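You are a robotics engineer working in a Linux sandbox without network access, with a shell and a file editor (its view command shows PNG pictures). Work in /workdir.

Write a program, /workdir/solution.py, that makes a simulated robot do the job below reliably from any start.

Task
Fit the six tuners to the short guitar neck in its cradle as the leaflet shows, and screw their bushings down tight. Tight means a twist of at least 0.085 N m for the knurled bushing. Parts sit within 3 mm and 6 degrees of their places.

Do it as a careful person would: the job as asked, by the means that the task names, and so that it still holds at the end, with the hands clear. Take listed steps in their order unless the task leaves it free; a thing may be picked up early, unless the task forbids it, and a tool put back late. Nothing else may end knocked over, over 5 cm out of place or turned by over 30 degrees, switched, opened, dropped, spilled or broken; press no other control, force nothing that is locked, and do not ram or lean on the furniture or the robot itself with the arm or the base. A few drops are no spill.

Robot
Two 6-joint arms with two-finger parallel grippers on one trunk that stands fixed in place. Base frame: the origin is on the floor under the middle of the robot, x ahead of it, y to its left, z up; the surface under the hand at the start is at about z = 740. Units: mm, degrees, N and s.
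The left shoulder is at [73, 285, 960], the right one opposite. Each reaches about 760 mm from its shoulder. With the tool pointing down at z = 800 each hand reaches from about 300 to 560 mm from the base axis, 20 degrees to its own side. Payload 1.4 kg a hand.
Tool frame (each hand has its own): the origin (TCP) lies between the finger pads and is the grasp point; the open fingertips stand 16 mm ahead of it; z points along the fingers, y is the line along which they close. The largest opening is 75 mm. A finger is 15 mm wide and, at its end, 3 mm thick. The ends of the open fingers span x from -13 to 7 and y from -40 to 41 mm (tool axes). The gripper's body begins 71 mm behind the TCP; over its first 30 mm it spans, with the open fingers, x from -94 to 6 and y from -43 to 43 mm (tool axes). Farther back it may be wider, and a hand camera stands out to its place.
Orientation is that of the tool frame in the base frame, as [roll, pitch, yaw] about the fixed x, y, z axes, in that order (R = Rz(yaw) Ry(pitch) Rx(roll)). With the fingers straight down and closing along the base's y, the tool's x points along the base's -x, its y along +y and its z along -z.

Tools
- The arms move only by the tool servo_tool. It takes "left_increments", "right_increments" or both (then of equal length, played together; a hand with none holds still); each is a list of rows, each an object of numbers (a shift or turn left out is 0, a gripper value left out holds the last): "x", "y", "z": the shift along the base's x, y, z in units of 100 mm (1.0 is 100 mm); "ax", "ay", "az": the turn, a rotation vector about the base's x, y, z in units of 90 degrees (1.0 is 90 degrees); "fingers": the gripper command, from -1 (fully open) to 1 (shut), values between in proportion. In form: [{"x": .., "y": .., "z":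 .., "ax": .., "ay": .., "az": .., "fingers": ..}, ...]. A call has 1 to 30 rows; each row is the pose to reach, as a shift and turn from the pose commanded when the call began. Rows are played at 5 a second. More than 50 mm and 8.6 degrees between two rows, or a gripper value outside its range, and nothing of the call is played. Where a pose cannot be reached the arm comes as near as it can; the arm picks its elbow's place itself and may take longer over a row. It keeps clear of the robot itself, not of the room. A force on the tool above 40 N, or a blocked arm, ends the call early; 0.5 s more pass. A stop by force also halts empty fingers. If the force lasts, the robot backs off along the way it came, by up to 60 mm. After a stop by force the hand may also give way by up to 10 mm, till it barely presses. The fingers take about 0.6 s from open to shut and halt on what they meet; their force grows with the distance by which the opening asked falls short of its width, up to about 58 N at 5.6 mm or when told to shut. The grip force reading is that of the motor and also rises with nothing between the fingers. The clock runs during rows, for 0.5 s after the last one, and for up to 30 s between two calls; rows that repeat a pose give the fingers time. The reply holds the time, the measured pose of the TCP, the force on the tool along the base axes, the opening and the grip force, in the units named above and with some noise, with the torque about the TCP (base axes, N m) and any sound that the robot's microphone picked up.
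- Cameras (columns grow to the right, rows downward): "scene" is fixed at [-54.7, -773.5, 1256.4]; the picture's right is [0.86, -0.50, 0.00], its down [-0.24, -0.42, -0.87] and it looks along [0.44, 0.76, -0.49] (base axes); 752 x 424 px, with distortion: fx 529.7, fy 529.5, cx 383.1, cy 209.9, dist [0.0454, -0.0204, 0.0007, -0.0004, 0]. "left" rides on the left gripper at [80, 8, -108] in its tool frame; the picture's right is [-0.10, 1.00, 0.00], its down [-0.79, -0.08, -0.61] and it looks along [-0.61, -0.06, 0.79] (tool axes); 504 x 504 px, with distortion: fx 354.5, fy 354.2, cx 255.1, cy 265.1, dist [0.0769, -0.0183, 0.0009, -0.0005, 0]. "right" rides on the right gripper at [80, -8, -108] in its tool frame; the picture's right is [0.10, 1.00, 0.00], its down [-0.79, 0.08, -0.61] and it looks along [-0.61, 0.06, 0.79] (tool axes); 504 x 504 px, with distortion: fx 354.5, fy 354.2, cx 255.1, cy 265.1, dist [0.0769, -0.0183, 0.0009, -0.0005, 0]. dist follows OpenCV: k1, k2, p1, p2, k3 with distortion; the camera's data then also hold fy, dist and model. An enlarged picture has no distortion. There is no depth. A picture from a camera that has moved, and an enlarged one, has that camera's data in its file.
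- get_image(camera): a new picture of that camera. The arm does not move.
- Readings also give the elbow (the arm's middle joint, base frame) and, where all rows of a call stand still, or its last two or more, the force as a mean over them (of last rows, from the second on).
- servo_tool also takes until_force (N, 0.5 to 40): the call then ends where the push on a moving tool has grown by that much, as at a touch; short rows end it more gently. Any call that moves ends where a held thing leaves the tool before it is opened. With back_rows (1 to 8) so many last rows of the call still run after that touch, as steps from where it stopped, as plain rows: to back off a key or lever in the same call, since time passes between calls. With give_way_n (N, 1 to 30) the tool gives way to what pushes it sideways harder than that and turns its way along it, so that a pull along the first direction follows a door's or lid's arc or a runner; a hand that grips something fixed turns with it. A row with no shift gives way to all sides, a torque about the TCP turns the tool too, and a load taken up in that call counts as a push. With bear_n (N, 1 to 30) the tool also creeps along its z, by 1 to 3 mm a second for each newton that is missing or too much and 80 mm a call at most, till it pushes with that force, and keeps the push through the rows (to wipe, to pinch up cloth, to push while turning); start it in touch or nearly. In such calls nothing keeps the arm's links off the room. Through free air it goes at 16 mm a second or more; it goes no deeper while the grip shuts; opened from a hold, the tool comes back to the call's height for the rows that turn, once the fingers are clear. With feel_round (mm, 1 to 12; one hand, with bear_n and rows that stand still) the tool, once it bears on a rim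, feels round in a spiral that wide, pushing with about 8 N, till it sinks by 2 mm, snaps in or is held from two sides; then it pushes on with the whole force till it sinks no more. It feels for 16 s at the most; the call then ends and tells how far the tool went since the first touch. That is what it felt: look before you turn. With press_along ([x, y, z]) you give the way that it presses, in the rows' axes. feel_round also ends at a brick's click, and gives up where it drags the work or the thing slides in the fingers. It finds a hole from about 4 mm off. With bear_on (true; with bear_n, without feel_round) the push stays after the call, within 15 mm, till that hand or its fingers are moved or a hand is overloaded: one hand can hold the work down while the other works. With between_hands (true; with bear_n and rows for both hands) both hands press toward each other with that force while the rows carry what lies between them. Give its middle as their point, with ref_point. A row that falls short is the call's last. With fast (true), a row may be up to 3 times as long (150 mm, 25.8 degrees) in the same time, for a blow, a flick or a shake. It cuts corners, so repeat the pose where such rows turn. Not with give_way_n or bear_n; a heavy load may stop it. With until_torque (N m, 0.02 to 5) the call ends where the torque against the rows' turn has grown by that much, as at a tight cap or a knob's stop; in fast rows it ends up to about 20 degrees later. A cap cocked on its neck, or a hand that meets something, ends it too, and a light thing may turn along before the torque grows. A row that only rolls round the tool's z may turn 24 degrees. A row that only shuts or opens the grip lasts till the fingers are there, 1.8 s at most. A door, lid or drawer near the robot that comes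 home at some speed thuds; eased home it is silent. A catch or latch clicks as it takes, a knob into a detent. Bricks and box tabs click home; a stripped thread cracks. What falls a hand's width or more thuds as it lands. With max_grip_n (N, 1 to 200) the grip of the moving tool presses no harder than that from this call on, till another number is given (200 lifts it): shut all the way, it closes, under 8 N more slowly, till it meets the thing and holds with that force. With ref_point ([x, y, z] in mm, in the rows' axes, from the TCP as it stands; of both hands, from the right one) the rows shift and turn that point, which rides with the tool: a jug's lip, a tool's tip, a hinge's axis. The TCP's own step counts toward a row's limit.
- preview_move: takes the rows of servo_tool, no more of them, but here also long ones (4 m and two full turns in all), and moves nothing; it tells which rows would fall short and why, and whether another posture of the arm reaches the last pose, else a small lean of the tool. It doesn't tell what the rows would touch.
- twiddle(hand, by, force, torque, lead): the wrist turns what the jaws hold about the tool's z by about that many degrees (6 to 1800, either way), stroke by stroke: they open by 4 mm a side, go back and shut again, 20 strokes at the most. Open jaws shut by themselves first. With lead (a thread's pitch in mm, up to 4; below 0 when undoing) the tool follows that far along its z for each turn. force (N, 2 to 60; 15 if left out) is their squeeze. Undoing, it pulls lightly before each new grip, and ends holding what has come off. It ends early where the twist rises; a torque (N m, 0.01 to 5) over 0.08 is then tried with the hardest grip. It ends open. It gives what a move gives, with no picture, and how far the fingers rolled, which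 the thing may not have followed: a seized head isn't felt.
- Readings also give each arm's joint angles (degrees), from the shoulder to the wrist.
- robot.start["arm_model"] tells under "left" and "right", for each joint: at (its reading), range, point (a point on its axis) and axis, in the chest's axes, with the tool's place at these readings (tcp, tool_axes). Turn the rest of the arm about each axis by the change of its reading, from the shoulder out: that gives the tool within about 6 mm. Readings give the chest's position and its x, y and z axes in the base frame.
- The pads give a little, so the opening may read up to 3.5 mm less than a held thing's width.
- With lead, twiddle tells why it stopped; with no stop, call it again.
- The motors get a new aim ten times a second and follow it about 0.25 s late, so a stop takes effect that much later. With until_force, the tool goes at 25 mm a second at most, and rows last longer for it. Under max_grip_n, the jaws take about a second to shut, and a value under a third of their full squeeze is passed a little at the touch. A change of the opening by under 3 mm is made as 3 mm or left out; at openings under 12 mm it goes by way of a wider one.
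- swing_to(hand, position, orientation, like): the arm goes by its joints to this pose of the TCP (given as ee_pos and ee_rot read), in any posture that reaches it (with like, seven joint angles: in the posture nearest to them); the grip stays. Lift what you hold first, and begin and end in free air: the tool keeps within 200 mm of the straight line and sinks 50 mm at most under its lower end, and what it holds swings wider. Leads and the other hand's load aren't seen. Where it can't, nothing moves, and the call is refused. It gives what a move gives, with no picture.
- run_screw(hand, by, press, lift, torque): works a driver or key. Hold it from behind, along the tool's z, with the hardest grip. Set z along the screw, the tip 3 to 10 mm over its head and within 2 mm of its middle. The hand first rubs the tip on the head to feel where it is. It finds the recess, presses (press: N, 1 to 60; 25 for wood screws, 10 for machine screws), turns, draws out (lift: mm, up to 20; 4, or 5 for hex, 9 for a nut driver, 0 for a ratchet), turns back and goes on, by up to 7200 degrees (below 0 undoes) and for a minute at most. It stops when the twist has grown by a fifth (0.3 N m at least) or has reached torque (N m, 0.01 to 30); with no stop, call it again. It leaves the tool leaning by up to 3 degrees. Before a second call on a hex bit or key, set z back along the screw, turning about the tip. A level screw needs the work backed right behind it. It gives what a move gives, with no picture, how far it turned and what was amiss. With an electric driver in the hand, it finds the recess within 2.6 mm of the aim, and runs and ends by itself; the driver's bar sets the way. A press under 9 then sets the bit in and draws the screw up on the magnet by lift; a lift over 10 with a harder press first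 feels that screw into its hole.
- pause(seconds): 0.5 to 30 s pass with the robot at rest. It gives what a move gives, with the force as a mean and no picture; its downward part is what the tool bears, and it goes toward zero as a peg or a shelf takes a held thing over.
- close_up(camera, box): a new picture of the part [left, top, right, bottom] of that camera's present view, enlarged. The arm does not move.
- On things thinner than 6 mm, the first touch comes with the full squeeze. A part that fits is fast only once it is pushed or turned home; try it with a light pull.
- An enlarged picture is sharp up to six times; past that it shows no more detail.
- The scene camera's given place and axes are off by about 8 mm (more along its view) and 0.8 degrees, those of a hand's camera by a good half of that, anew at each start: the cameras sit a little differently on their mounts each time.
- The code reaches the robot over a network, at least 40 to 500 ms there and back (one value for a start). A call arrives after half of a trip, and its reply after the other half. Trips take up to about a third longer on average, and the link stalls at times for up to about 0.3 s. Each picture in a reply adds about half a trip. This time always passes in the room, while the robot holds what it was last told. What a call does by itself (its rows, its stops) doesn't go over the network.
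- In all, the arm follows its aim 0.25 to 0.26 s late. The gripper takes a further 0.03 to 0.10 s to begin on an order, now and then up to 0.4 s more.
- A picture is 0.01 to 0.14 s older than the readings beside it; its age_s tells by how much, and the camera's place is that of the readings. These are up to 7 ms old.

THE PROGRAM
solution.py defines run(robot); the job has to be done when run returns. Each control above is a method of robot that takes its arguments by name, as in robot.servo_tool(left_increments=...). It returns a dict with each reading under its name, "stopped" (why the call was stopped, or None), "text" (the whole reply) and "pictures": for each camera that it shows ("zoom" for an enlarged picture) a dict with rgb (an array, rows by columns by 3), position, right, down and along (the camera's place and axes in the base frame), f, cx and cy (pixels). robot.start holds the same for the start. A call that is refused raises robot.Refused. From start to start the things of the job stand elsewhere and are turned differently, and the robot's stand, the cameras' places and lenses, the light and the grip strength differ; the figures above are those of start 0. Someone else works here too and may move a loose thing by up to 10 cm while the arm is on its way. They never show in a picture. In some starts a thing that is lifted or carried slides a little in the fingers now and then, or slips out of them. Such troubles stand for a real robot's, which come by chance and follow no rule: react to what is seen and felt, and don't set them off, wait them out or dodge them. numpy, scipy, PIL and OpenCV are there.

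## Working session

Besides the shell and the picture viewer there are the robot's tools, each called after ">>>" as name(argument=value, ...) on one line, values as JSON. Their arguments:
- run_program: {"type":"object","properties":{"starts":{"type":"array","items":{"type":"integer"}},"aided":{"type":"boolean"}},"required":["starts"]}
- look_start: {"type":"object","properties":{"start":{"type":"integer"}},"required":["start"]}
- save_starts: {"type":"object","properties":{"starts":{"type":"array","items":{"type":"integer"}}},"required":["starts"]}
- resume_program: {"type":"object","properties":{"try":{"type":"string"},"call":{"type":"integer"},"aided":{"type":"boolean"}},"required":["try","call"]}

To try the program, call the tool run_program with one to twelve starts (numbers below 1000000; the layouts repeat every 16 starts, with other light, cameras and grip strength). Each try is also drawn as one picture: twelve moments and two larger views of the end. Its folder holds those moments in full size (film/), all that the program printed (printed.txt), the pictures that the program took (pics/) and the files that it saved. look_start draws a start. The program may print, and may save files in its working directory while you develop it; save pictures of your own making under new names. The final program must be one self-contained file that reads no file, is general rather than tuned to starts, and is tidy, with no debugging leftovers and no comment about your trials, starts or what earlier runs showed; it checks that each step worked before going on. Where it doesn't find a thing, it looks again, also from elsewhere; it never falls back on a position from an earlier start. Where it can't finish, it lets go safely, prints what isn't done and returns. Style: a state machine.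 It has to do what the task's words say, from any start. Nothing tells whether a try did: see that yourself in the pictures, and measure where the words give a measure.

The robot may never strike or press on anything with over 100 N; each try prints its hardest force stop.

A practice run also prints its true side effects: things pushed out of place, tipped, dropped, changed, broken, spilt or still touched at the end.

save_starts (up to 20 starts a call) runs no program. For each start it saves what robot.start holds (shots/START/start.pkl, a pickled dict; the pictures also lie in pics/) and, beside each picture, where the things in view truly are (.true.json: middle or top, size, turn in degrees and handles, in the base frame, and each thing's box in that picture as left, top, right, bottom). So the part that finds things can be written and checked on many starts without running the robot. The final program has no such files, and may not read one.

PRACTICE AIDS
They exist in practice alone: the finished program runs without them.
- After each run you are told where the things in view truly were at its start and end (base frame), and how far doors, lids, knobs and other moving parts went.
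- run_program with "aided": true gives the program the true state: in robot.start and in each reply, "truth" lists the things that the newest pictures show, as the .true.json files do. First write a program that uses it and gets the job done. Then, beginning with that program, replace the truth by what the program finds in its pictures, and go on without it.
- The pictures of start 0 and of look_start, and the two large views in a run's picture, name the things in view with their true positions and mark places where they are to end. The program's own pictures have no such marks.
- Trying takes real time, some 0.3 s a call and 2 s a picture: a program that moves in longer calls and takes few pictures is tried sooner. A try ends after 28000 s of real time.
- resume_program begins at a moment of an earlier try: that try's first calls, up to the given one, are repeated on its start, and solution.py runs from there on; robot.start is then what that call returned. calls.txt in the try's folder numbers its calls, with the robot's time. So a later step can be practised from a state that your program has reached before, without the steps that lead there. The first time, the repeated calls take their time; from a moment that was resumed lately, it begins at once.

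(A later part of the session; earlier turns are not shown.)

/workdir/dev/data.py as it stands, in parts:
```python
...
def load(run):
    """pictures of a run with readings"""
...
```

```bash
cd /workdir; cat dev/mot.py
```

```text
import numpy as np, cv2
from scipy.optimize import least_squares
from scipy.spatial.transform import Rotation

X, Y, Z = np.eye(3)
DOWN = np.diag([-1.0, 1.0, -1.0])

def turn(vector):
    """Rotation matrices for rotation vectors in degrees."""
    v = np.radians(np.asarray(vector, float))
    return Rotation.from_rotvec(v.reshape(-1, 3)).as_matrix().reshape(v.shape[:-1] + (3, 3))

def about(axis, degrees):
    return turn(np.multiply.outer(degrees, axis))

def turn_of(matrix):
    return Rotation.from_matrix(matrix).as_rotvec(degrees=True)

def pose(position=(0, 0, 0), rotation=np.eye(3)):
    position, rotation = np.asarray(position, float), np.asarray(rotation, float)
    out = np.zeros(np.broadcast_shapes(position.shape[:-1], rotation.shape[:-2]) + (4, 4))
    out[..., :3, :3], out[..., :3, 3], out[..., 3, 3] = rotation, position, 1
    return out

def inv(T):
    return np.linalg.inv(T)

def apply(T, points):
    return np.asarray(points, float) @ T[:3, :3].T + T[:3, 3]

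def shifted(T, shift):
    return pose(shift) @ T

def nudged(T, step):
    return pose(T[..., :3, 3] + step[..., :3], turn(step[..., 3:]) @ T[..., :3, :3])

def gap(A, B):
    """The shift and turn that lead from pose A to pose B."""
    return np.r_[B[:3, 3] - A[:3, 3], turn_of(B[:3, :3] @ A[:3, :3].T)]

def unit(v):
    return v / np.maximum(np.linalg.norm(v, axis=-1, keepdims=True), 1e-9)

ARM_BASE = {"left": np.array([60.0, 300.0, 960.0]), "right": np.array([60.0, -300.0, 960.0])}
JOINT_LOW = np.array([-148, -88, 24, -88, -88, -118.0])
JOINT_HIGH = np.array([148, 118, 175, 88, 88, 118.0])
WRIST_TO_TCP = np.array([44, 0, 166.3])
FRICTION_LAG = np.array([0.15, 0.3, 0.3, 0.5, 0.42, 0.55])

def chain(side, q):
    """Joint origins, joint axes and tool pose for joint angles q (any leading shape)."""
    q = np.asarray(q, float)
    R1 = about(Z, q[..., 0])
    R2 = R1 @ about(Y, q[..., 1])
    R3 = R2 @ about(Y, q[..., 2] - 90)
    R4 = R3 @ about(Y, q[..., 3] - 90)
    R5 = R4 @ about(X, -q[..., 4])
    R6 = R5 @ about(Z, -q[..., 5]) @ DOWN
    shoulder = ARM_BASE[side] + R1 @ [20, 0, 0]
    elbow = shoulder + R2 @ [0, 0, 264]
    knuckle = elbow + R3 @ [245, 0, 60]
    wrist = knuckle + R4 @ [0, 0, -74]
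    origins = np.stack([0 * shoulder + ARM_BASE[side], shoulder, elbow, knuckle, wrist, wrist], -2)
    axes = np.stack([R1[..., 2], R1[..., 1], R1[..., 1], R1[..., 1], -R4[..., 0], -R5[..., 2]], -2)
    return origins, axes, pose(wrist + R6 @ WRIST_TO_TCP, R6)

def forward(side, q):
    return chain(side, q)[2]

def inverse(side, T):
    """Joint angles for tool poses; NaN where the arm is too short."""
    R = T[..., :3, :3]
    wrist = T[..., :3, 3] - R @ WRIST_TO_TCP - ARM_BASE[side]
    q1 = np.degrees(np.arctan2(wrist[..., 1], wrist[..., 0]))
    M = about(Z, -q1) @ R @ DOWN
    pitch = np.arctan2(M[..., 0, 2], M[..., 2, 2])
    u = np.hypot(wrist[..., 0], wrist[..., 1]) - 20 + 74 * np.sin(pitch)
    v = wrist[..., 2] + 74 * np.cos(pitch)
    forearm = np.hypot(245, 60)
    cosine = (u * u + v * v - 264 ** 2 - forearm ** 2) / (2 * 264 * forearm)
    bend = np.arccos(np.where(np.abs(cosine) <= 1, cosine, np.nan))
    q2 = np.arctan2(u, v) - np.arctan2(forearm * np.sin(bend), 264 + forearm * np.cos(bend))
    q3 = bend + np.arctan2(60, 245)
    rest = [q2, q3, pitch + np.pi - q2 - q3, np.arcsin(np.clip(M[..., 1, 2], -1, 1)), -np.arctan2(M[..., 1, 0], M[..., 1, 1])]
    return np.stack([q1, *np.degrees(rest)], -1)

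def gravity(side, q):
    """Torque of the arm's own weight on each joint, N m."""
    origins, axes, tool = chain(side, q)
    middles = (origins[..., 1:4, :] + origins[..., 2:5, :]) / 2
    hand = origins[..., 4:, :] + np.array([[20], [80]]) * tool[..., None, :3, 2]
    centres = np.concatenate([middles, hand], -2)
    weights = np.triu(np.ones((6, 5)), -1) * np.array([1.4, 1.0, 0.45, 0.4, 0.6]) * 9.81e-3
    levers = weights @ centres - weights.sum(1)[:, None] * origins
    return (np.cross(levers, -Z) * axes).sum(-1)

class Arm:
    def __init__(self, side, start):
        self.side = side
        self.offset, self.sag, self.shift = np.zeros(6), np.zeros(6), np.zeros(3)
        self.slack = np.zeros(6)
        self.q = inverse(side, self.read_pose(start))
        self.aim = self.q.copy()
        self.lag = FRICTION_LAG.copy()
        self.note(start)

    def read_pose(self, reply):
        return pose(reply[self.side + "_ee_pos"], Rotation.from_euler("xyz", reply[self.side + "_ee_rot"], degrees=True).as_matrix())

    def note(self, reply):
        q = inverse(self.side, self.read_pose(reply))
        self.slack = np.clip(self.slack + (q - self.q) / 0.15, -1, 1)
        self.q = q
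        self.width = reply[self.side + "_gripper_width"]
        self.force = np.array(reply.get(self.side + "_mean force", reply[self.side + "_wrist_force"]))
        self.torque = np.array(reply[self.side + "_wrist_torque"])

    def error(self, q):
        return self.offset + self.sag * gravity(self.side, np.nan_to_num(q))

    def tool(self):
        return shifted(forward(self.side, self.q + self.error(self.q) - 0.09 * self.slack), self.shift)

    def joints(self, T):
        q = inverse(self.side, shifted(T, -self.shift))
        return q - self.error(q - self.error(q))

    def margin(self, T):
        q = self.joints(T)
        return np.nan_to_num(np.minimum(q - JOINT_LOW, JOINT_HIGH - q).min(-1), nan=-99)

class Mover:
    def __init__(self, robot):
        self.robot = robot
        self.arms = {side: Arm(side, robot.start) for side in ("left", "right")}
        self.last = robot.start

    def call(self, name, **arguments):
        reply = getattr(self.robot, name)(**arguments)
        if "left_ee_pos" in reply:
            self.last = reply
            for arm in self.arms.values():
                arm.note(reply)
        return reply

    def play(self, arm, aims, fingers=None, **options):
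        origin = forward(arm.side, arm.aim)
        rows = []
        for i, T in enumerate(forward(arm.side, aims)):
            row = dict(zip(("x", "y", "z", "ax", "ay", "az"), (gap(origin, T) / [100, 100, 100, 90, 90, 90]).tolist()))
            if fingers is not None:
                row["fingers"] = float(1 - np.broadcast_to(fingers, len(aims))[i] / 37.5)
            rows.append(row)
        reply = self.call("servo_tool", **{arm.side + "_increments": rows}, **options)
        arm.aim = arm.q.copy() if reply["stopped"] else aims[-1]
        return reply

    def follow(self, arm, path, hold=1, fingers=None, free=True, **options):
        path = np.vstack([arm.q, path])
        assert np.all((path > JOINT_LOW - [0,0,8,0,0,0]) & (path < JOINT_HIGH+.5)), path
        heading, aims = np.zeros(6), []
        for a, b in zip(path, path[1:]):
            heading = np.clip(heading + (b - a) / 0.4, -1, 1)
            aims.append(b + (arm.lag + 0.09) * heading)
        aims = np.array(aims + aims[-1:] * hold)
        for first in range(0, len(aims), 30):
            reply = self.play(arm, aims[first:first + 30], fingers, **options)
            if reply["stopped"]:
                return reply
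        if free:
            surprise = arm.aim - arm.q - arm.lag * heading
            arm.lag = arm.lag + 0.1 * surprise * heading
            arm.aim = arm.aim - 0.3 * surprise
        return reply

    def line(self, arm, T, step=20, angle=5, **options):
        start = shifted(forward(arm.side, arm.q + arm.error(arm.q)), arm.shift)
        d = gap(start, T)
        n = int(max(np.linalg.norm(d[:3]) / step, np.linalg.norm(d[3:]) / angle)) + 1
        return self.follow(arm, arm.joints(nudged(start, np.outer(np.arange(1, n + 1) / n, d))), **options)

    def swing(self, arm, T, step=35, angle=6.5, **options):
        q = arm.joints(T)
        fine = np.linspace(arm.q, q, 201)
        tools = forward(arm.side, fine)
        cost = np.maximum(np.linalg.norm(np.diff(tools[:, :3, 3], axis=0), axis=1) / step,
                          np.linalg.norm(turn_of(tools[1:, :3, :3] @ tools[:-1, :3, :3].transpose(0, 2, 1)), axis=1) / angle)
        run = np.r_[0, np.cumsum(cost)]
        share = np.interp(np.linspace(0, run[-1], int(run[-1]) + 2)[1:], run, np.linspace(0, 1, 201))
        return self.follow(arm, arm.q + np.outer(share, q - arm.q), **options)

    def grip(self, arm, width, rows=3, **options):
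        return self.play(arm, np.array([arm.aim] * rows), width, **options)

    def sync(self, arm, T=None):
        q = arm.q if T is None else arm.joints(T)
        N = forward(arm.side, q)
        self.call("swing_to", hand=arm.side, position=N[:3, 3].tolist(), orientation=Rotation.from_matrix(N[:3, :3]).as_euler("xyz", degrees=True).tolist())
        arm.aim = q.copy()

def hand(position, yaw=0, lean=0, side=0):
    return pose(position, about(Z, yaw) @ about(Y, -np.asarray(lean)) @ about(X, side) @ DOWN)
```

```bash
cd /workdir; cat dev/vis.py; cat dev/shapes.py
```

```text
from mot import *
from scipy.spatial import ConvexHull

BRIGHT, BLUE, WARM, ANY = np.ones(3) / 3 ** 0.5, np.array([0, 0, 1.0]), np.array([1, 0, -1.0]) / 2 ** 0.5, np.zeros(3)

def box(low, high):
    return np.array(np.meshgrid(*zip(low, high))).reshape(3, -1).T.astype(float)

def lathe(*rings, sides=24):
    """Corners of a turned solid round z, from (radius, height) rings."""
    a = np.arange(sides) * 2 * np.pi / sides
    return np.vstack([np.c_[r * np.cos(a), r * np.sin(a), np.full(sides, z)] for r, z in rings])

def slab(outline, *levels):
    """Corners of a flat solid, from its outline and (inset, height) levels."""
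    outline = np.array(outline, float)
    middle, half = (outline.max(0) + outline.min(0)) / 2, np.ptp(outline, axis=0) / 2
    return np.vstack([np.c_[middle + (outline - middle) * (1 - inset / half), np.full(len(outline), z)] for inset, z in levels])

def rounded(low, high, radius):
    a = np.radians([0, 30, 60, 90])
    arc = radius * (np.c_[np.cos(a), np.sin(a)] - 1)
    return np.vstack([arc * sign + np.where(np.array(sign) > 0, high, low) for sign in ((1, 1), (1, -1), (-1, 1), (-1, -1))])

def mirrored(half):
    return np.vstack([half, np.multiply(half, [1, -1])])

class Shape:
    """Convex solids with sample points along their edges. Each solid is (corners, inside), where inside is
    the colour in which it exceeds what lies behind its outline."""

    def __init__(self, solids, spacing=1.5, crease=35, marks=()):
        self.corners = np.vstack([corners for corners, _ in solids])
        self.planes, rows = [], list(marks)
        for number, (corners, inside) in enumerate(solids):
            hull = ConvexHull(corners)
            self.planes.append(np.unique(hull.equations.round(6), axis=0))
            for face, others in enumerate(hull.neighbors):
                for k, other in enumerate(others):
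                    n1, n2 = hull.equations[[face, other], :3]
                    if face < other and n1 @ n2 < 0.99999 and inside is not None:
                        a, b = hull.points[np.delete(hull.simplices[face], k)]
                        rows.append(edge(a, b, n1, n2, inside, n1 @ n2 < np.cos(np.radians(crease)), spacing))
        if rows:
            self.point, self.along, self.n1, self.n2, self.inside, rest = np.split(np.vstack(rows), [3, 6, 9, 12, 15], axis=1)
            self.sharp, self.length = rest[:, 0] > 0, rest[:, 1]

    def hides(self, points, eye, grown=-0.05):
        hidden = np.zeros(len(points), bool)
        for planes in self.planes:
            here, there = points @ planes[:, :3].T + planes[:, 3] - grown, planes[:, :3] @ eye + planes[:, 3] - grown
            cross = here / np.where(here == there, 1e-9, here - there)
            enter, leave = np.where(here > 0, cross, 0).max(1), np.where(there > 0, cross, 1).min(1)
            hidden |= (enter < leave) & ~((here > 0) & (there > 0)).any(1)
        return hidden

def rim(centre, radius, up, inside=BRIGHT):
    """Edge samples round the mouth of a hole."""
    corners = lathe((radius, 0), sides=24)
    return [edge(centre + a, centre + b, up * Z, -unit(a + b), inside, True, 1.0) for a, b in zip(corners, np.roll(corners, 1, 0))]

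def edge(a, b, n1, n2, inside, sharp, spacing):
    length = np.linalg.norm(np.subtract(b, a))
    count = max(1, round(length / spacing))
    points = a + np.outer((np.arange(count) + 0.5) / count, np.subtract(b, a))
    return np.c_[points, np.tile(np.r_[np.subtract(b, a) / length, n1, n2, inside, sharp, length / count / spacing], (count, 1))]

class View:
    """An undistorted picture with its camera's pose and the things that stand in its way."""

    def __init__(self, picture, camera, screens=()):
        self.rgb = picture["rgb"]
        self.f, self.centre = picture["f"], np.array([picture["cx"], picture["cy"]])
        self.camera, self.screens = camera, list(screens)
        self.size = np.array(self.rgb.shape[1::-1])
        self.image = cv2.GaussianBlur(np.sqrt(self.rgb.astype(np.float32)), (0, 0), 0.8)

    def project(self, points):
        c = (points - self.camera[:3, 3]) @ self.camera[:3, :3]
        return self.centre + self.f * c[..., :2] / np.maximum(c[..., 2:], 1)

    def rays(self, pixels):
        pixels = np.asarray(pixels, float)
        return unit(np.concatenate([(pixels - self.centre) / self.f, np.ones_like(pixels[..., :1])], -1) @ self.camera[:3, :3].T)

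    def at_height(self, pixels, z):
        rays = self.rays(pixels)
        return self.camera[:3, 3] + rays * (z - self.camera[2, 3]) / np.minimum(rays[..., 2:], -1e-3)

    def scale(self, point):
        """Pixels per millimetre at a point."""
        return self.f / max((point - self.camera[:3, 3]) @ self.camera[:3, 2], 1)

    def shows(self, points, border=4):
        pixels = self.project(points)
        seen = ((pixels > border) & (pixels < self.size - border)).all(-1)
        for shape, T, grown in self.screens:
            back = inv(T)
            seen &= ~shape.hides(apply(back, points), apply(back, self.camera[:3, 3]), grown)
        return seen

    def edges(self, shape, T):
        """The visible edge samples of a shape: indices, pixels, outward normals and expected colour step."""
        eye = apply(inv(T), self.camera[:3, 3])
        sight = unit(eye - shape.point)
        f1, f2 = (shape.n1 * sight).sum(1), (shape.n2 * sight).sum(1)
        outline = (f1 > 0) != (f2 > 0)
        index = np.flatnonzero(outline | shape.sharp & (f1 > 0.1) & (f2 > 0.1))
        index = index[~shape.hides(shape.point[index], eye)]
        index = index[self.shows(apply(T, shape.point[index]))]
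        point = shape.point[index]
        pixels = self.project(apply(T, point))
        normal = unit(self.project(apply(T, point + 0.1 * shape.along[index])) - pixels)[:, ::-1] * [1, -1]
        n1, n2, outline = shape.n1[index], shape.n2[index], outline[index, None]
        outward = self.project(apply(T, point + 0.1 * np.where(outline, n1 + n2, n2 - n1))) - pixels
        normal *= np.where((normal * outward).sum(1) < 0, -1, 1)[:, None]
        rise = (n2 - n1) @ T[2, :3]
        shading = np.outer(np.sign(rise) * (np.abs(rise) > 0.5) * shape.inside[index].any(1), BRIGHT)
        return index, pixels, normal, np.where(outline, -shape.inside[index], shading)

    def sample(self, pixels):
        pixels = pixels.astype(np.float32)
        return cv2.remap(self.image, pixels[..., 0], pixels[..., 1], cv2.INTER_LINEAR, borderMode=cv2.BORDER_REPLICATE)

    def seek(self, pixels, normal, colour, reach):
        """The offset along each normal at which the expected colour step is found, and its strength."""
        step = max(reach / 12, 0.5)
        half = max(1, round(1.2 / step))
        t = np.arange(-np.ceil(reach / step) - half - 1, np.ceil(reach / step) + half + 2) * step
        line = pixels[:, None] + t[:, None] * normal[:, None]
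        across = normal[:, None, ::-1] * [1, -1]
        profile = sum(self.sample(line + k * across) for k in (-2, 0, 2)) / 3
        change, t = profile[:, 2 * half:] - profile[:, :-2 * half], t[half:-half]
        power = np.where(colour.any(1)[:, None], np.einsum("ntc,nc->nt", change, colour), np.linalg.norm(change, axis=2))
        a, b, c = power[:, :-2], power[:, 1:-1], power[:, 2:]
        merit = np.where((b >= a) & (b >= c), b * np.exp(-(t[1:-1] / reach) ** 2), 0)
        pick = np.arange(len(pixels)), merit.argmax(1)
        offset = t[1:-1][pick[1]] + step / 2 * (a - c)[pick] / np.minimum((a - 2 * b + c)[pick], -1e-6)
        return offset, np.where(merit[pick] > 0, b[pick], 0)

def overlay(view,items,scale=1):
    im=cv2.resize(np.ascontiguousarray(view.rgb[...,::-1]),None,fx=scale,fy=scale,interpolation=cv2.INTER_CUBIC)
    for shape,T in items:
        idx,px,n,col=view.edges(shape,T)
        for p,c in zip(px,col): cv2.circle(im,tuple(((p+.5)*scale*16-8).astype(int)),14,(0,0,255) if c.any() else (0,255,0),-1,cv2.LINE_AA,4)
    return im

def fit(shape, T, views, spread, reaches, prior=None, axes=np.eye(3)):
    """Moves pose T till the shape's edges lie on those in the views. spread is how far it may lie from
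    the prior (mm and degrees, along the given axes); reaches are the search widths in mm."""
    prior = T if prior is None else prior
    weight = np.kron(np.eye(2), axes.T) / np.reshape(spread, (6, 1))
    for reach in reaches:
        rows, misses, trust = [np.zeros((0, 6))], [np.zeros(0)], [np.zeros(0)]
        for view in views:
            index, pixels, normal, colour = view.edges(shape, T)
            if len(index) == 0:
                continue
            scale = view.scale(T[:3, 3])
            offset, strength = view.seek(pixels, normal, colour, max(reach * scale, 1.2))
            points = shape.point[index]
            moves = [view.project(apply(nudged(T, 0.01 * e), points)) - pixels for e in np.eye(6)]
            rows.append((np.array(moves) * normal).sum(2).T / 0.01 / scale)
            misses.append(offset / scale)
            trust.append(np.clip(strength / 0.8, 0, 1) ** 2 * shape.length[index] * np.where(colour.any(1), 1, 0.4))
        J, miss, trust = np.vstack(rows), np.concatenate(misses), np.concatenate(trust)
        step, sigma = np.zeros(6), reach / 3
        for _ in range(4):
            w = trust / (1 + ((miss - J @ step) / sigma) ** 2) / (3 * sigma) ** 2
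            info = J.T * w @ J
            step = np.linalg.solve(info + weight.T @ weight, J.T * w @ miss + weight.T @ weight @ gap(T, prior))
        T = nudged(T, step)
    return T, info
from vis import *
BUTTON=mirrored([(24,4.5),(26.5,8),(32,9.5),(37,8),(39,3.5)])
def tuner(h=11,bev=1.0,rad=3,ct=17,cr=4.5,ch=1.6,bz=5.5,bt=3,bb=1.2,bi=1.3,B=BUTTON):
    shaft=lathe((2,13),(2,25),sides=12)[:,[2,0,1]]+[0,0,bz]
    return Shape([(slab(rounded((-9,-9),(13,9),rad),(bev,0),(0,bev),(0,h-bev),(bev,h)),ANY),
     (lathe((cr,h),(cr,ct),(3,ct+ch)),ANY),(lathe((3,ct+ch),(3,38.6),(2,40)),ANY),(shaft,ANY),
     (slab(B,(bi,bz-bt),(0,bz-bt+bb),(0,bz+bt-bb),(bi,bz+bt)),BLUE)],spacing=1.0)
def finger_solids(width,tx=5.6,t0=2.0,t1=5.5,zk=-12,t2=21,zr=-50,i1=0.3,i2=2.6,xb=-6):
    out=[]
    tip=np.vstack([box((xb,0,16),(tx,t0,16)),box((xb-(16-zk),i1,zk),(tx,t1,zk))])
    root=np.vstack([box((xb-(16-zk),i1,zk),(tx,t1,zk)),box((-72,i2,zr),(tx,t2,zr))])
    for s in(-1,1):
        for c in(tip,root): out.append(((c+[0,width/2,0])*[1,s,1],-BRIGHT))
    return out
```

```bash
cd /workdir; cat dev/xp.py; cat dev/sfit.py; cat dev/t1.py; cat solution.py
```

```text
from mot import *
import pickle,time
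np.set_printoptions(precision=2,suppress=True,linewidth=190)
class XM(Mover):
    def __init__(s,robot):
        s.log=[]; s.n=0; s.truth={}
        super().__init__(robot)
        y=np.load('/workdir/tmp/y_right.npy'); a=s.arms['right']; a.offset=y[:6]; a.sag=y[6:12]; a.shift=y[24:27]; a.dm=y[12:18]
        a=s.arms['left']; a.offset=np.array([0.41,-1.04,0.72,6.29,0.53,1.91]); a.sag=np.array([0,0.08,-0.31,2.24,3.9,0]); a.shift=np.array([21.5,1.5,-5.9]); a.dm=np.array([-1,-3.2,5.2,-0.63,0.24,0.07])
        s.R,s.L=s.arms['right'],s.arms['left']
        s.rec('start',{},robot.start)
    def rec(s,name,kw,r):
        d={k:v for k,v in r.items() if k!='pictures'}
        d['pics']={c:{a:b for a,b in p.items() if a!='rgb'} for c,p in r['pictures'].items()}
        s.log.append(dict(n=s.n,name=name,kw=kw,r=d,tool={h:a.tool() for h,a in s.arms.items()},q={h:a.q for h,a in s.arms.items()},aim={h:a.aim for h,a in s.arms.items()},t=time.time()))
    def call(s,name,**kw):
        r=super().call(name,**kw); s.n+=1; s.rec(name,kw,r)
        first=r['text'].split('clock')[0].strip()
        if 'left_ee_pos' in r and (r['stopped'] or first): print('  ',s.n,name,'stopped',r['stopped'],'|',first)
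        if 'sound' in r['text']: print('  ',[l for l in r['text'].split('\n') if 'sound' in l])
        return r
    def save(s): pickle.dump(s.log,open('log.pkl','wb'))
    def show(s,a,T,tag=''):
        print(s.n,tag,'t',s.last['clock'],'p',a.tool()[:3,3],'err',gap(T,a.tool()),'F',a.force,'M',a.torque,'w',a.width,s.last[a.side+'_grip_force'])
    def zoom(s,a,target,size):
        sg=1 if a.side=='left' else -1
        C=a.tool()@pose(np.array([80,8*sg,-108.])+a.dm[:3],np.array([[-0.10*sg,1,0],[-0.79,-0.08*sg,-0.61],[-0.61,-0.06*sg,0.79]]).T)
        c=apply(inv(C),target); u=np.array([255,265])+354*c[:2]/c[2]; w=max(354*size/c[2]/2,42); u=np.clip(u,w,504-w)
        return s.call('close_up',camera=a.side,box=[int(u[0]-w),int(u[1]-w),int(u[0]+w),int(u[1]+w)])
    def near(s,r,name,p,d=40):
        return [(t['centre'],t['yaw'],t['tilt']) for t in r.get('truth',[]) if name in t['name'] and np.linalg.norm(np.array(t['centre'])-p)<d]
    def steps(m,a,Ts,last,g=.6,hold=1,**kw):
        e=gap(last,a.tool())*g
        lead=a.aim-a.joints(nudged(last,e))
        return m.play(a,a.joints(np.array(Ts+Ts[-1:]*hold))+lead,**kw)
from t1 import *
from scipy.spatial import cKDTree
def shapefit(make,par,items,reaches,psig,fixed=(),keep=None):
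    """items: list of [view,T,spread,key,prior]; make(par,key)->Shape. Joint GN on shape params, poses refit each round."""
    names=[k for k in par if k not in fixed]; par=dict(par)
    for reach in reaches:
        keys=set(i[3] for i in items); S0={k:make(par,k) for k in keys}
        Sp={n:{k:make({**par,n:par[n]+.05},k) for k in keys} for n in names}
        H=np.eye(len(names))/psig**2; g=np.zeros(len(names)); allm=[]
        for it in items:
            vs,T,spread,key,prior=it; Js=[];ms=[];ws=[]
            for v,kk in (vs if isinstance(vs,list) else [(vs,key)]):
                if kk not in S0:
                    S0[kk]=make(par,kk)
                    for n in names: Sp[n][kk]=make({**par,n:par[n]+.05},kk)
                S=S0[kk]; idx,px,nn,col=v.edges(S,T); sc=v.scale(T[:3,3])
                if keep is not None:
                    k=keep(S.point[idx]); idx,px,nn,col=idx[k],px[k],nn[k],col[k]
                if not len(idx): continue
                off,st=v.seek(px,nn,col,max(reach*sc,1.2))
                J=[]
                for n in names:
                    _,p2,n2,_=v.edges(Sp[n][kk],T); d,j=cKDTree(np.c_[p2,n2*sc*2]).query(np.c_[px,nn*sc*2]); r=((p2[j]-px)*n2[j]).sum(1)/sc/.05; J.append(np.where(np.abs(r)<2,r,0))
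                for e in np.eye(6): J.append(((v.project(apply(nudged(T,.01*e),S.point[idx]))-px)*nn).sum(1)/.01/sc)
                Js.append(np.array(J).T); ms.append(off/sc); ws.append(np.clip(st/.8,0,1)**2*S.length[idx]*np.where(col.any(1),1,.4)/(1+(off/sc/reach*3)**2)/reach**2)
            J,m,w=np.vstack(Js),np.concatenate(ms),np.concatenate(ws); allm.append(np.abs(m[w>np.median(w)*.1]))
            A=J.T*w@J; b=J.T*w@m; n=len(names); W=np.diag(1/np.array(spread,float)**2); A[n:,n:]+=W; b[n:]+=W@gap(T,prior)
            K=np.linalg.inv(A[n:,n:]); H+=A[:n,:n]-A[:n,n:]@K@A[n:,:n]; g+=b[:n]-A[:n,n:]@K@b[n:]; it.append((K,A[n:,:n],b[n:]))
        d=np.linalg.solve(H,g)
        for it in items:
            K,A,b=it.pop(); it[1]=nudged(it[1],K@(b-A@d))
        for n,x in zip(names,d): par[n]+=x
        print(reach,'med %.3f'%np.median(np.concatenate(allm)),{k:round(v,2) for k,v in par.items()},flush=True)
    return par
def undist(d):
    im=cv2.imread(d['f'])[...,::-1]; c=dict(d['c'])
    if 'zoom' not in d['name']:
        K=np.array([[d['K'][0],0,d['K'][2]],[0,d['K'][1],d['K'][3]],[0,0,1]]); K2=K.copy(); K2[1,1]=K[0,0]; im=cv2.undistort(np.ascontiguousarray(im),K,d['dist'],None,K2)
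    c['rgb']=im; return c
from shapes import *
import data,pickle,json
from mont import mont
np.set_printoptions(precision=2,suppress=True,linewidth=190)
Y0=np.load('/workdir/tmp/y_right.npy')
def oldviews(run):
    out=[]
    for d in data.load(run):
        if d['h']!='right' or 'zoom' not in d['name']: continue
        q=d['q']; T=shifted(forward('right',q+Y0[:6]+Y0[6:12]*gravity('right',q)),Y0[24:27]); M=inv(pose(d['p'],d['R']))@pose(d['pc'],Rotation.from_matrix(d['Rc']).as_matrix())
        out.append(View(dict(d['c'],rgb=cv2.imread(d['f'])[...,::-1]),T@nudged(M,Y0[12:18]))); out[-1].name=d['name']; out[-1].tool=T
    return out
if __name__=='__main__':
    V=oldviews('runs/006_start0')[:6]; S=tuner()
    p=V[0].at_height([175,105],751); print(p)
    T=pose([*p[:2],740],about(Z,81))
    T,_=fit(S,T,V[:5],[5,5,2,1,1,10],[4,3,2,1,1,.5,.5]); print(T)
    ims=[]
    for v in V[:5]:
        T1,_=fit(S,T,[v],[.7,.7,.7,.3,.3,.3],[1.5,1,.5,.5]); print(gap(T,T1)); ims.append(overlay(v,[(S,T1)],1.25))
    mont(ims,3)
import sys,os,time
sys.path.insert(0,'/workdir/dev')
from xp import *
def run(robot):
    m=XM(robot); a=m.R; a.lag=np.array([0.1,0.35,0.27,0.8,0.5,0.7]); l=m.L
    G=hand([342.47+1.4,-107+0.8,785.94+2]); H=lambda z:shifted(G,[0,0,z])
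    for z in(30,15,30): m.line(a,H(z))
    for i in range(4):
        m.line(a,H(24),hold=0); m.line(a,H(14),hold=2); m.steps(a,[H(11),H(8)],H(14),.8); m.show(a,H(8)); m.steps(a,[H(6),H(4)],H(8),.5); m.show(a,H(4))
        if gap(H(4),a.tool())[2]<1.4: break
    m.steps(a,[H(2),H(0)],H(4),.5); m.show(a,H(0))
    m.grip(a,28); m.line(a,H(60)); r=m.zoom(a,[345,-105,780],90); print(m.near(r,'tuner',[345,-105,780]))
    m.swing(a,hand([330,-200,880],30,10))
    c=np.array([472,124,753.]); d=about(Z,2)@Y
    T=hand(c+10*d+[0,0,745+16-753],-88)
    m.swing(l,shifted(T,[0,0,90])); m.line(l,shifted(T,[0,0,25])); m.call('get_image',camera='left'); m.line(l,T,hold=2); m.show(l,T); m.call('get_image',camera='left')
    m.grip(l,0,5); m.show(l,T,'grip'); r=m.call('get_image',camera='left'); print(m.near(r,'neck',c,100))
    m.line(l,shifted(T,[0,0,15]),step=5,hold=3); m.show(l,shifted(T,[0,0,15]),'lift'); r=m.call('get_image',camera='left'); print([t for t in r['truth'] if 'neck' in t['name']])
    m.line(l,shifted(T,[0,0,75]),step=10,hold=3); m.show(l,shifted(T,[0,0,75]),'lift'); r=m.call('get_image',camera='right'); print([t for t in r['truth'] if 'guitar' in t['name']])
    m.call('pause',seconds=5);  r=m.call('get_image',camera='scene'); print([t for t in r['truth'] if 'guitar' in t['name']])
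    m.save()
```

```bash
cd /workdir; cat runs/014_start0/printed.txt | cut -c1-400; cat runs/014_start0/calls.txt | tail -22 | cut -c1-200; ls runs/014_start0 runs/014_start0/pics; cat dev/mont.py; python3 -c "
import json
for t in json.load(open('shots/0/pics/000_scene.true.json')) if True else []: print(t)
" 2>&1 | cut -c1-330 | head -40; ls shots/0 shots/0/pics
```

```text
6  t 30.8 p [ 343.44 -106.66  796.13] err [-0.43 -0.46  0.19  0.08 -0.25  0.18] F [ 0.3 -0.8  1.5] M [-0.02  0.06  0.01] w 16.8 36.8
7  t 32.1 p [ 342.84 -106.89  794.25] err [-1.03 -0.69  2.31 -0.02  0.14  0.12] F [-3.2 -2.5  9.1] M [-0.04  0.03  0.05] w 16.8 36.7
10  t 35.5 p [ 344.58 -107.31  795.75] err [ 0.71 -1.11 -0.19  0.03  0.02 -0.07] F [-1.9 -1.2  1.1] M [-0.05  0.03 -0.02] w 16.8 36.7
11  t 36.8 p [ 345.25 -106.63  791.02] err [ 1.38 -0.43 -0.92  0.11 -0.08 -0.03] F [ 0.6 -0.9  2.6] M [ 0.01  0.03 -0.02] w 16.8 37.0
12  t 38.0 p [ 345.2  -106.56  788.52] err [ 1.33 -0.36  0.58  0.14 -0.16 -0.03] F [ 0.1 -0.1  4.4] M [-0.08  0.06  0.03] w 16.8 36.3
[([356.0, -105.0, 785.0], -89.0, 0)]
20  t 50.2 p [472.36 133.79 762.34] err [ 0.71 -0.2   1.34 -0.37  0.3  -0.07] F [-0.53 -0.07  1.8 ] M [-0.02  0.03 -0.03] w 75.0 0.0
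22 grip t 52.3 p [472.   134.26 761.35] err [ 0.35  0.27  0.35 -0.21  0.18 -0.12] F [ 4.   -2.24  4.67] M [-0.06  0.37  0.01] w 46.5 58.1
[([471.0, 124.0, 753.0], -88.0, 0)]
24 lift t 54.6 p [473.46 133.68 774.05] err [ 1.81 -0.31 -1.95 -0.29  0.28 -0.07] F [ 1.52 -1.   -7.98] M [-0.09 -0.09 -0.04] w 46.5 57.7
[{'name': 'short guitar neck', 'centre': [473.0, 123.0, 764.0], 'size': [596.0, 75.0, 26.0], 'yaw': -88.0, 'tilt': 0, 'foot_top_z': [750.0, 779.0]}, {'name': 'neck cradle', 'centre': [317.0, 120.0, 765.0], 'size': [590.0, 90.0, 50.0], 'yaw': -90.0, 'tilt': 0, 'foot_top_z': [740.0, 790.0]}]
26 lift t 57.5 p [471.65 134.5  834.75] err [-0.    0.5  -1.25 -0.36  0.28 -0.11] F [ 1.13 -0.52 -7.75] M [-0.07 -0.06  0.  ] w 46.5 58.0
[{'name': 'short guitar neck', 'centre': [472.0, 124.0, 824.0], 'size': [596.0, 75.0, 26.0], 'yaw': -88.0, 'tilt': 0, 'foot_top_z': [809.0, 839.0]}]
[{'name': 'short guitar neck', 'centre': [473.0, 123.0, 826.0], 'size': [596.0, 75.0, 26.0], 'yaw': -88.0, 'tilt': 0, 'foot_top_z': [810.0, 841.0]}]
23 33.0 s servo_tool
24 34.2 s servo_tool
25 35.5 s servo_tool
26 36.8 s servo_tool
27 38.0 s servo_tool
28 39.3 s servo_tool
29 41.0 s servo_tool
30 41.1 s close_up
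31 43.1 s servo_tool
32 46.8 s servo_tool
33 48.5 s servo_tool
34 48.6 s get_image
35 50.2 s servo_tool
36 50.3 s get_image
37 52.3 s servo_tool
38 52.5 s get_image
39 54.6 s servo_tool
40 54.8 s get_image
41 57.5 s servo_tool
42 57.7 s get_image
43 63.4 s pause
44 63.6 s get_image
runs/014_start0:
calls.txt
film
film.png
log.pkl
pics
printed.txt
solution.py

runs/014_start0/pics:
038_zoom.json
038_zoom.png
043_left.json
043_left.png
045_left.json
045_left.png
048_left.json
048_left.png
050_left.json
050_left.png
053_right.json
053_right.png
056_scene.json
056_scene.png
import sys,cv2,numpy as np,os
def mont(ims,cols,out='/workdir/tmp/a.png',scale=1.0,labels=None):
    ims=[cv2.imread(i) if isinstance(i,str) else i for i in ims]
    H=max(i.shape[0] for i in ims); W=max(i.shape[1] for i in ims)
    o=[]
    for k,i in enumerate(ims):
        if i.ndim==2: i=cv2.cvtColor(i,cv2.COLOR_GRAY2BGR)
        c=np.zeros((H,W,3),np.uint8); c[:i.shape[0],:i.shape[1]]=i
        if scale!=1: c=cv2.resize(c,None,fx=scale,fy=scale,interpolation=cv2.INTER_AREA if scale<1 else cv2.INTER_CUBIC)
        if labels: cv2.putText(c,str(labels[k]),(3,14),0,0.45,(0,0,255),1,cv2.LINE_AA)
        o.append(c)
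    while len(o)%cols: o.append(np.zeros_like(o[0]))
    cv2.imwrite(out,np.vstack([np.hstack(o[i:i+cols]) for i in range(0,len(o),cols)]))
if __name__=='__main__':
    fs=sys.argv[3:]; mont(fs,int(sys.argv[1]),scale=float(sys.argv[2]),labels=[os.path.basename(f)[:-4] for f in fs])
time_s
things
shots/0:
pics
start.pkl

shots/0/pics:
000_left.json
000_left.png
000_left.true.json
000_right.json
000_right.png
000_right.true.json
000_scene.json
000_scene.png
000_scene.true.json
```

View /workdir/start0/pics/000_scene.png

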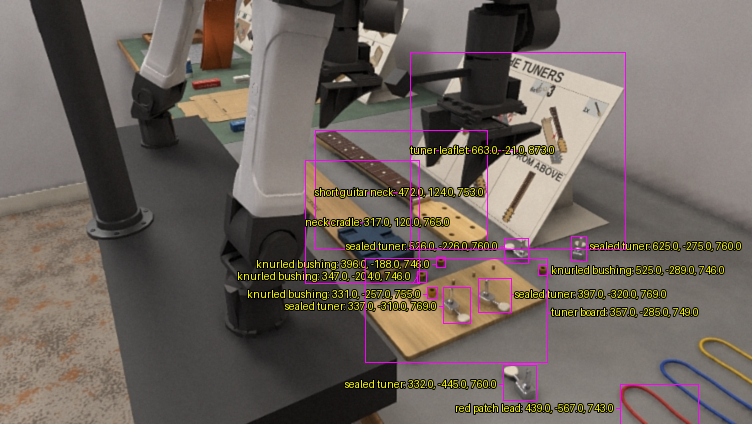

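```bash
cd /workdir; ls runs/005_start0/pics/*.png runs/006_start0/pics/*.png | xargs -n1 basename | tr '\n' ' '; cat dev/data.py; python3 dev/mont.py 8 0.4 runs/005_start0/pics/*zoom.png runs/006_start0/pics/*zoom.png
```

```text
000_left.png 000_right.png 000_scene.png 004_right.png 006_right.png 009_right.png 012_right.png 015_right.png 019_right.png 022_right.png 026_right.png 029_right.png 032_right.png 036_right.png 039_right.png 043_right.png 046_right.png 049_right.png 052_right.png 054_right.png 056_right.png 059_right.png 062_right.png 065_right.png 069_right.png 072_right.png 076_right.png 079_right.png 081_right.png 084_right.png 086_right.png 088_right.png 091_right.png 093_right.png 096_right.png 098_right.png 101_right.png 103_right.png 105_right.png 108_right.png 110_right.png 113_right.png 115_right.png 118_right.png 120_right.png 123_right.png 125_right.png 127_right.png 128_zoom.png 132_left.png 134_left.png 136_left.png 139_left.png 141_left.png 143_left.png 146_left.png 148_left.png 150_left.png 152_left.png 000_left.png 000_right.png 000_scene.png 005_zoom.png 010_zoom.png 015_zoom.png 020_zoom.png 025_zoom.png 030_zoom.png 035_right.png 036_zoom.png 040_right.png 041_zoom.png 046_right.png 047_zoom.png 052_right.png 053_zoom.png 057_right.png 058_zoom.png 062_right.png 063_zoom.png 068_right.png 069_zoom.png 074_left.png 075_zoom.png 079_left.png 080_zoom.png 084_left.png 085_zoom.png 089_left.png 090_zoom.png 095_left.png 096_zoom.png 100_left.png 101_zoom.png import pickle,glob,os,json,cv2,numpy as np
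from kin import *
from xlib import rpy
def load(run):
    """pictures of a run with readings"""
    L=pickle.load(open(run+'/log.pkl','rb'))
    fs=sorted(glob.glob(run+'/pics/*.png'),key=lambda f:int(os.path.basename(f).split('_')[0])); fs=[f for f in fs if not os.path.basename(f).startswith('000')]
    out=[]; last=None; hist={'left':[],'right':[]}
    for e in L:
        if 'left_ee_pos' in e['r']:
            last=e['r']
            for h in hist: hist[h].append(ik(h,last[h+'_ee_pos'],rpy(last[h+'_ee_rot'])))
        if e['name'] in('get_image','close_up'):
            f=fs[len(out)]; h=e['kw']['camera']; c=list(e['r']['pics'].values())[0]
            d=dict(f=f,h=h,c=c,name=os.path.basename(f)[:-4],K=np.array([c['f'],c.get('fy',c['f']),c['cx'],c['cy']]),dist=np.array(c.get('dist',[0]*5),float),Rc=np.array([c['right'],c['down'],c['along']]).T,pc=np.array(c['position']),r=last,kw=e['kw'])
            if h!='scene':
                d['p']=np.array(last[h+'_ee_pos']); d['R']=rpy(last[h+'_ee_rot']); d['q']=hist[h][-1]; d['hist']=np.array(hist[h]); d['qc']=ik(h,*e['cmd'][h])
            out.append(d)
    return out
def project(X,Rc,pc,K,dist):
    c=(X-pc)@Rc; x=c[...,0]/c[...,2]; y=c[...,1]/c[...,2]; r=x*x+y*y; k=1+dist[0]*r+dist[1]*r*r
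    return np.stack([K[0]*(x*k+2*dist[2]*x*y+dist[3]*(r+2*x*x))+K[2],K[1]*(y*k+dist[2]*(r+2*y*y)+2*dist[3]*x*y)+K[3]],-1)
def norm(uv,K,dist):
    return cv2.undistortPointsIter(np.array(uv,float).reshape(-1,1,2),np.array([[K[0],0,K[2]],[0,K[1],K[3]],[0,0,1]]),dist,None,None,(3,30,1e-9)).reshape(-1,2)
```

View /workdir/tmp/a.png

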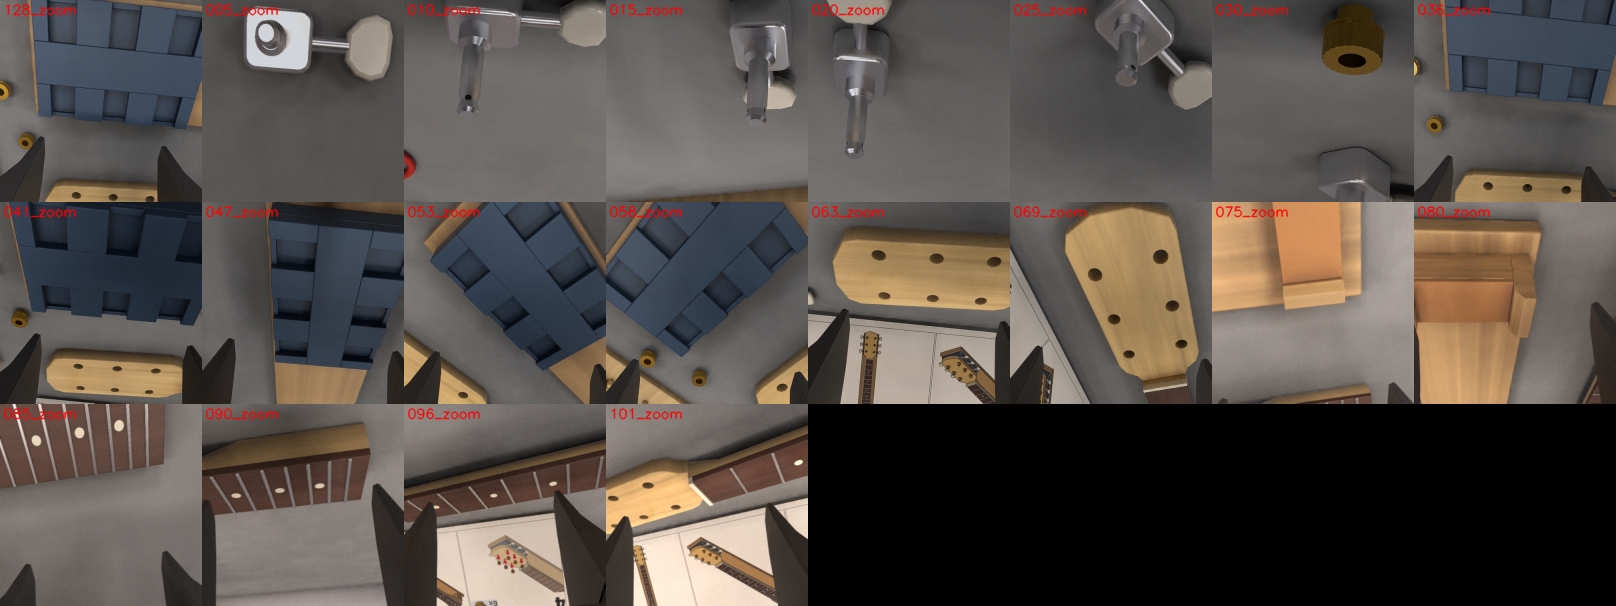

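```bash
cd /workdir; python3 dev/mont.py 3 1 runs/006_start0/pics/{030,036,047,053,063,101}_zoom.png
```

```text
(no output)
```

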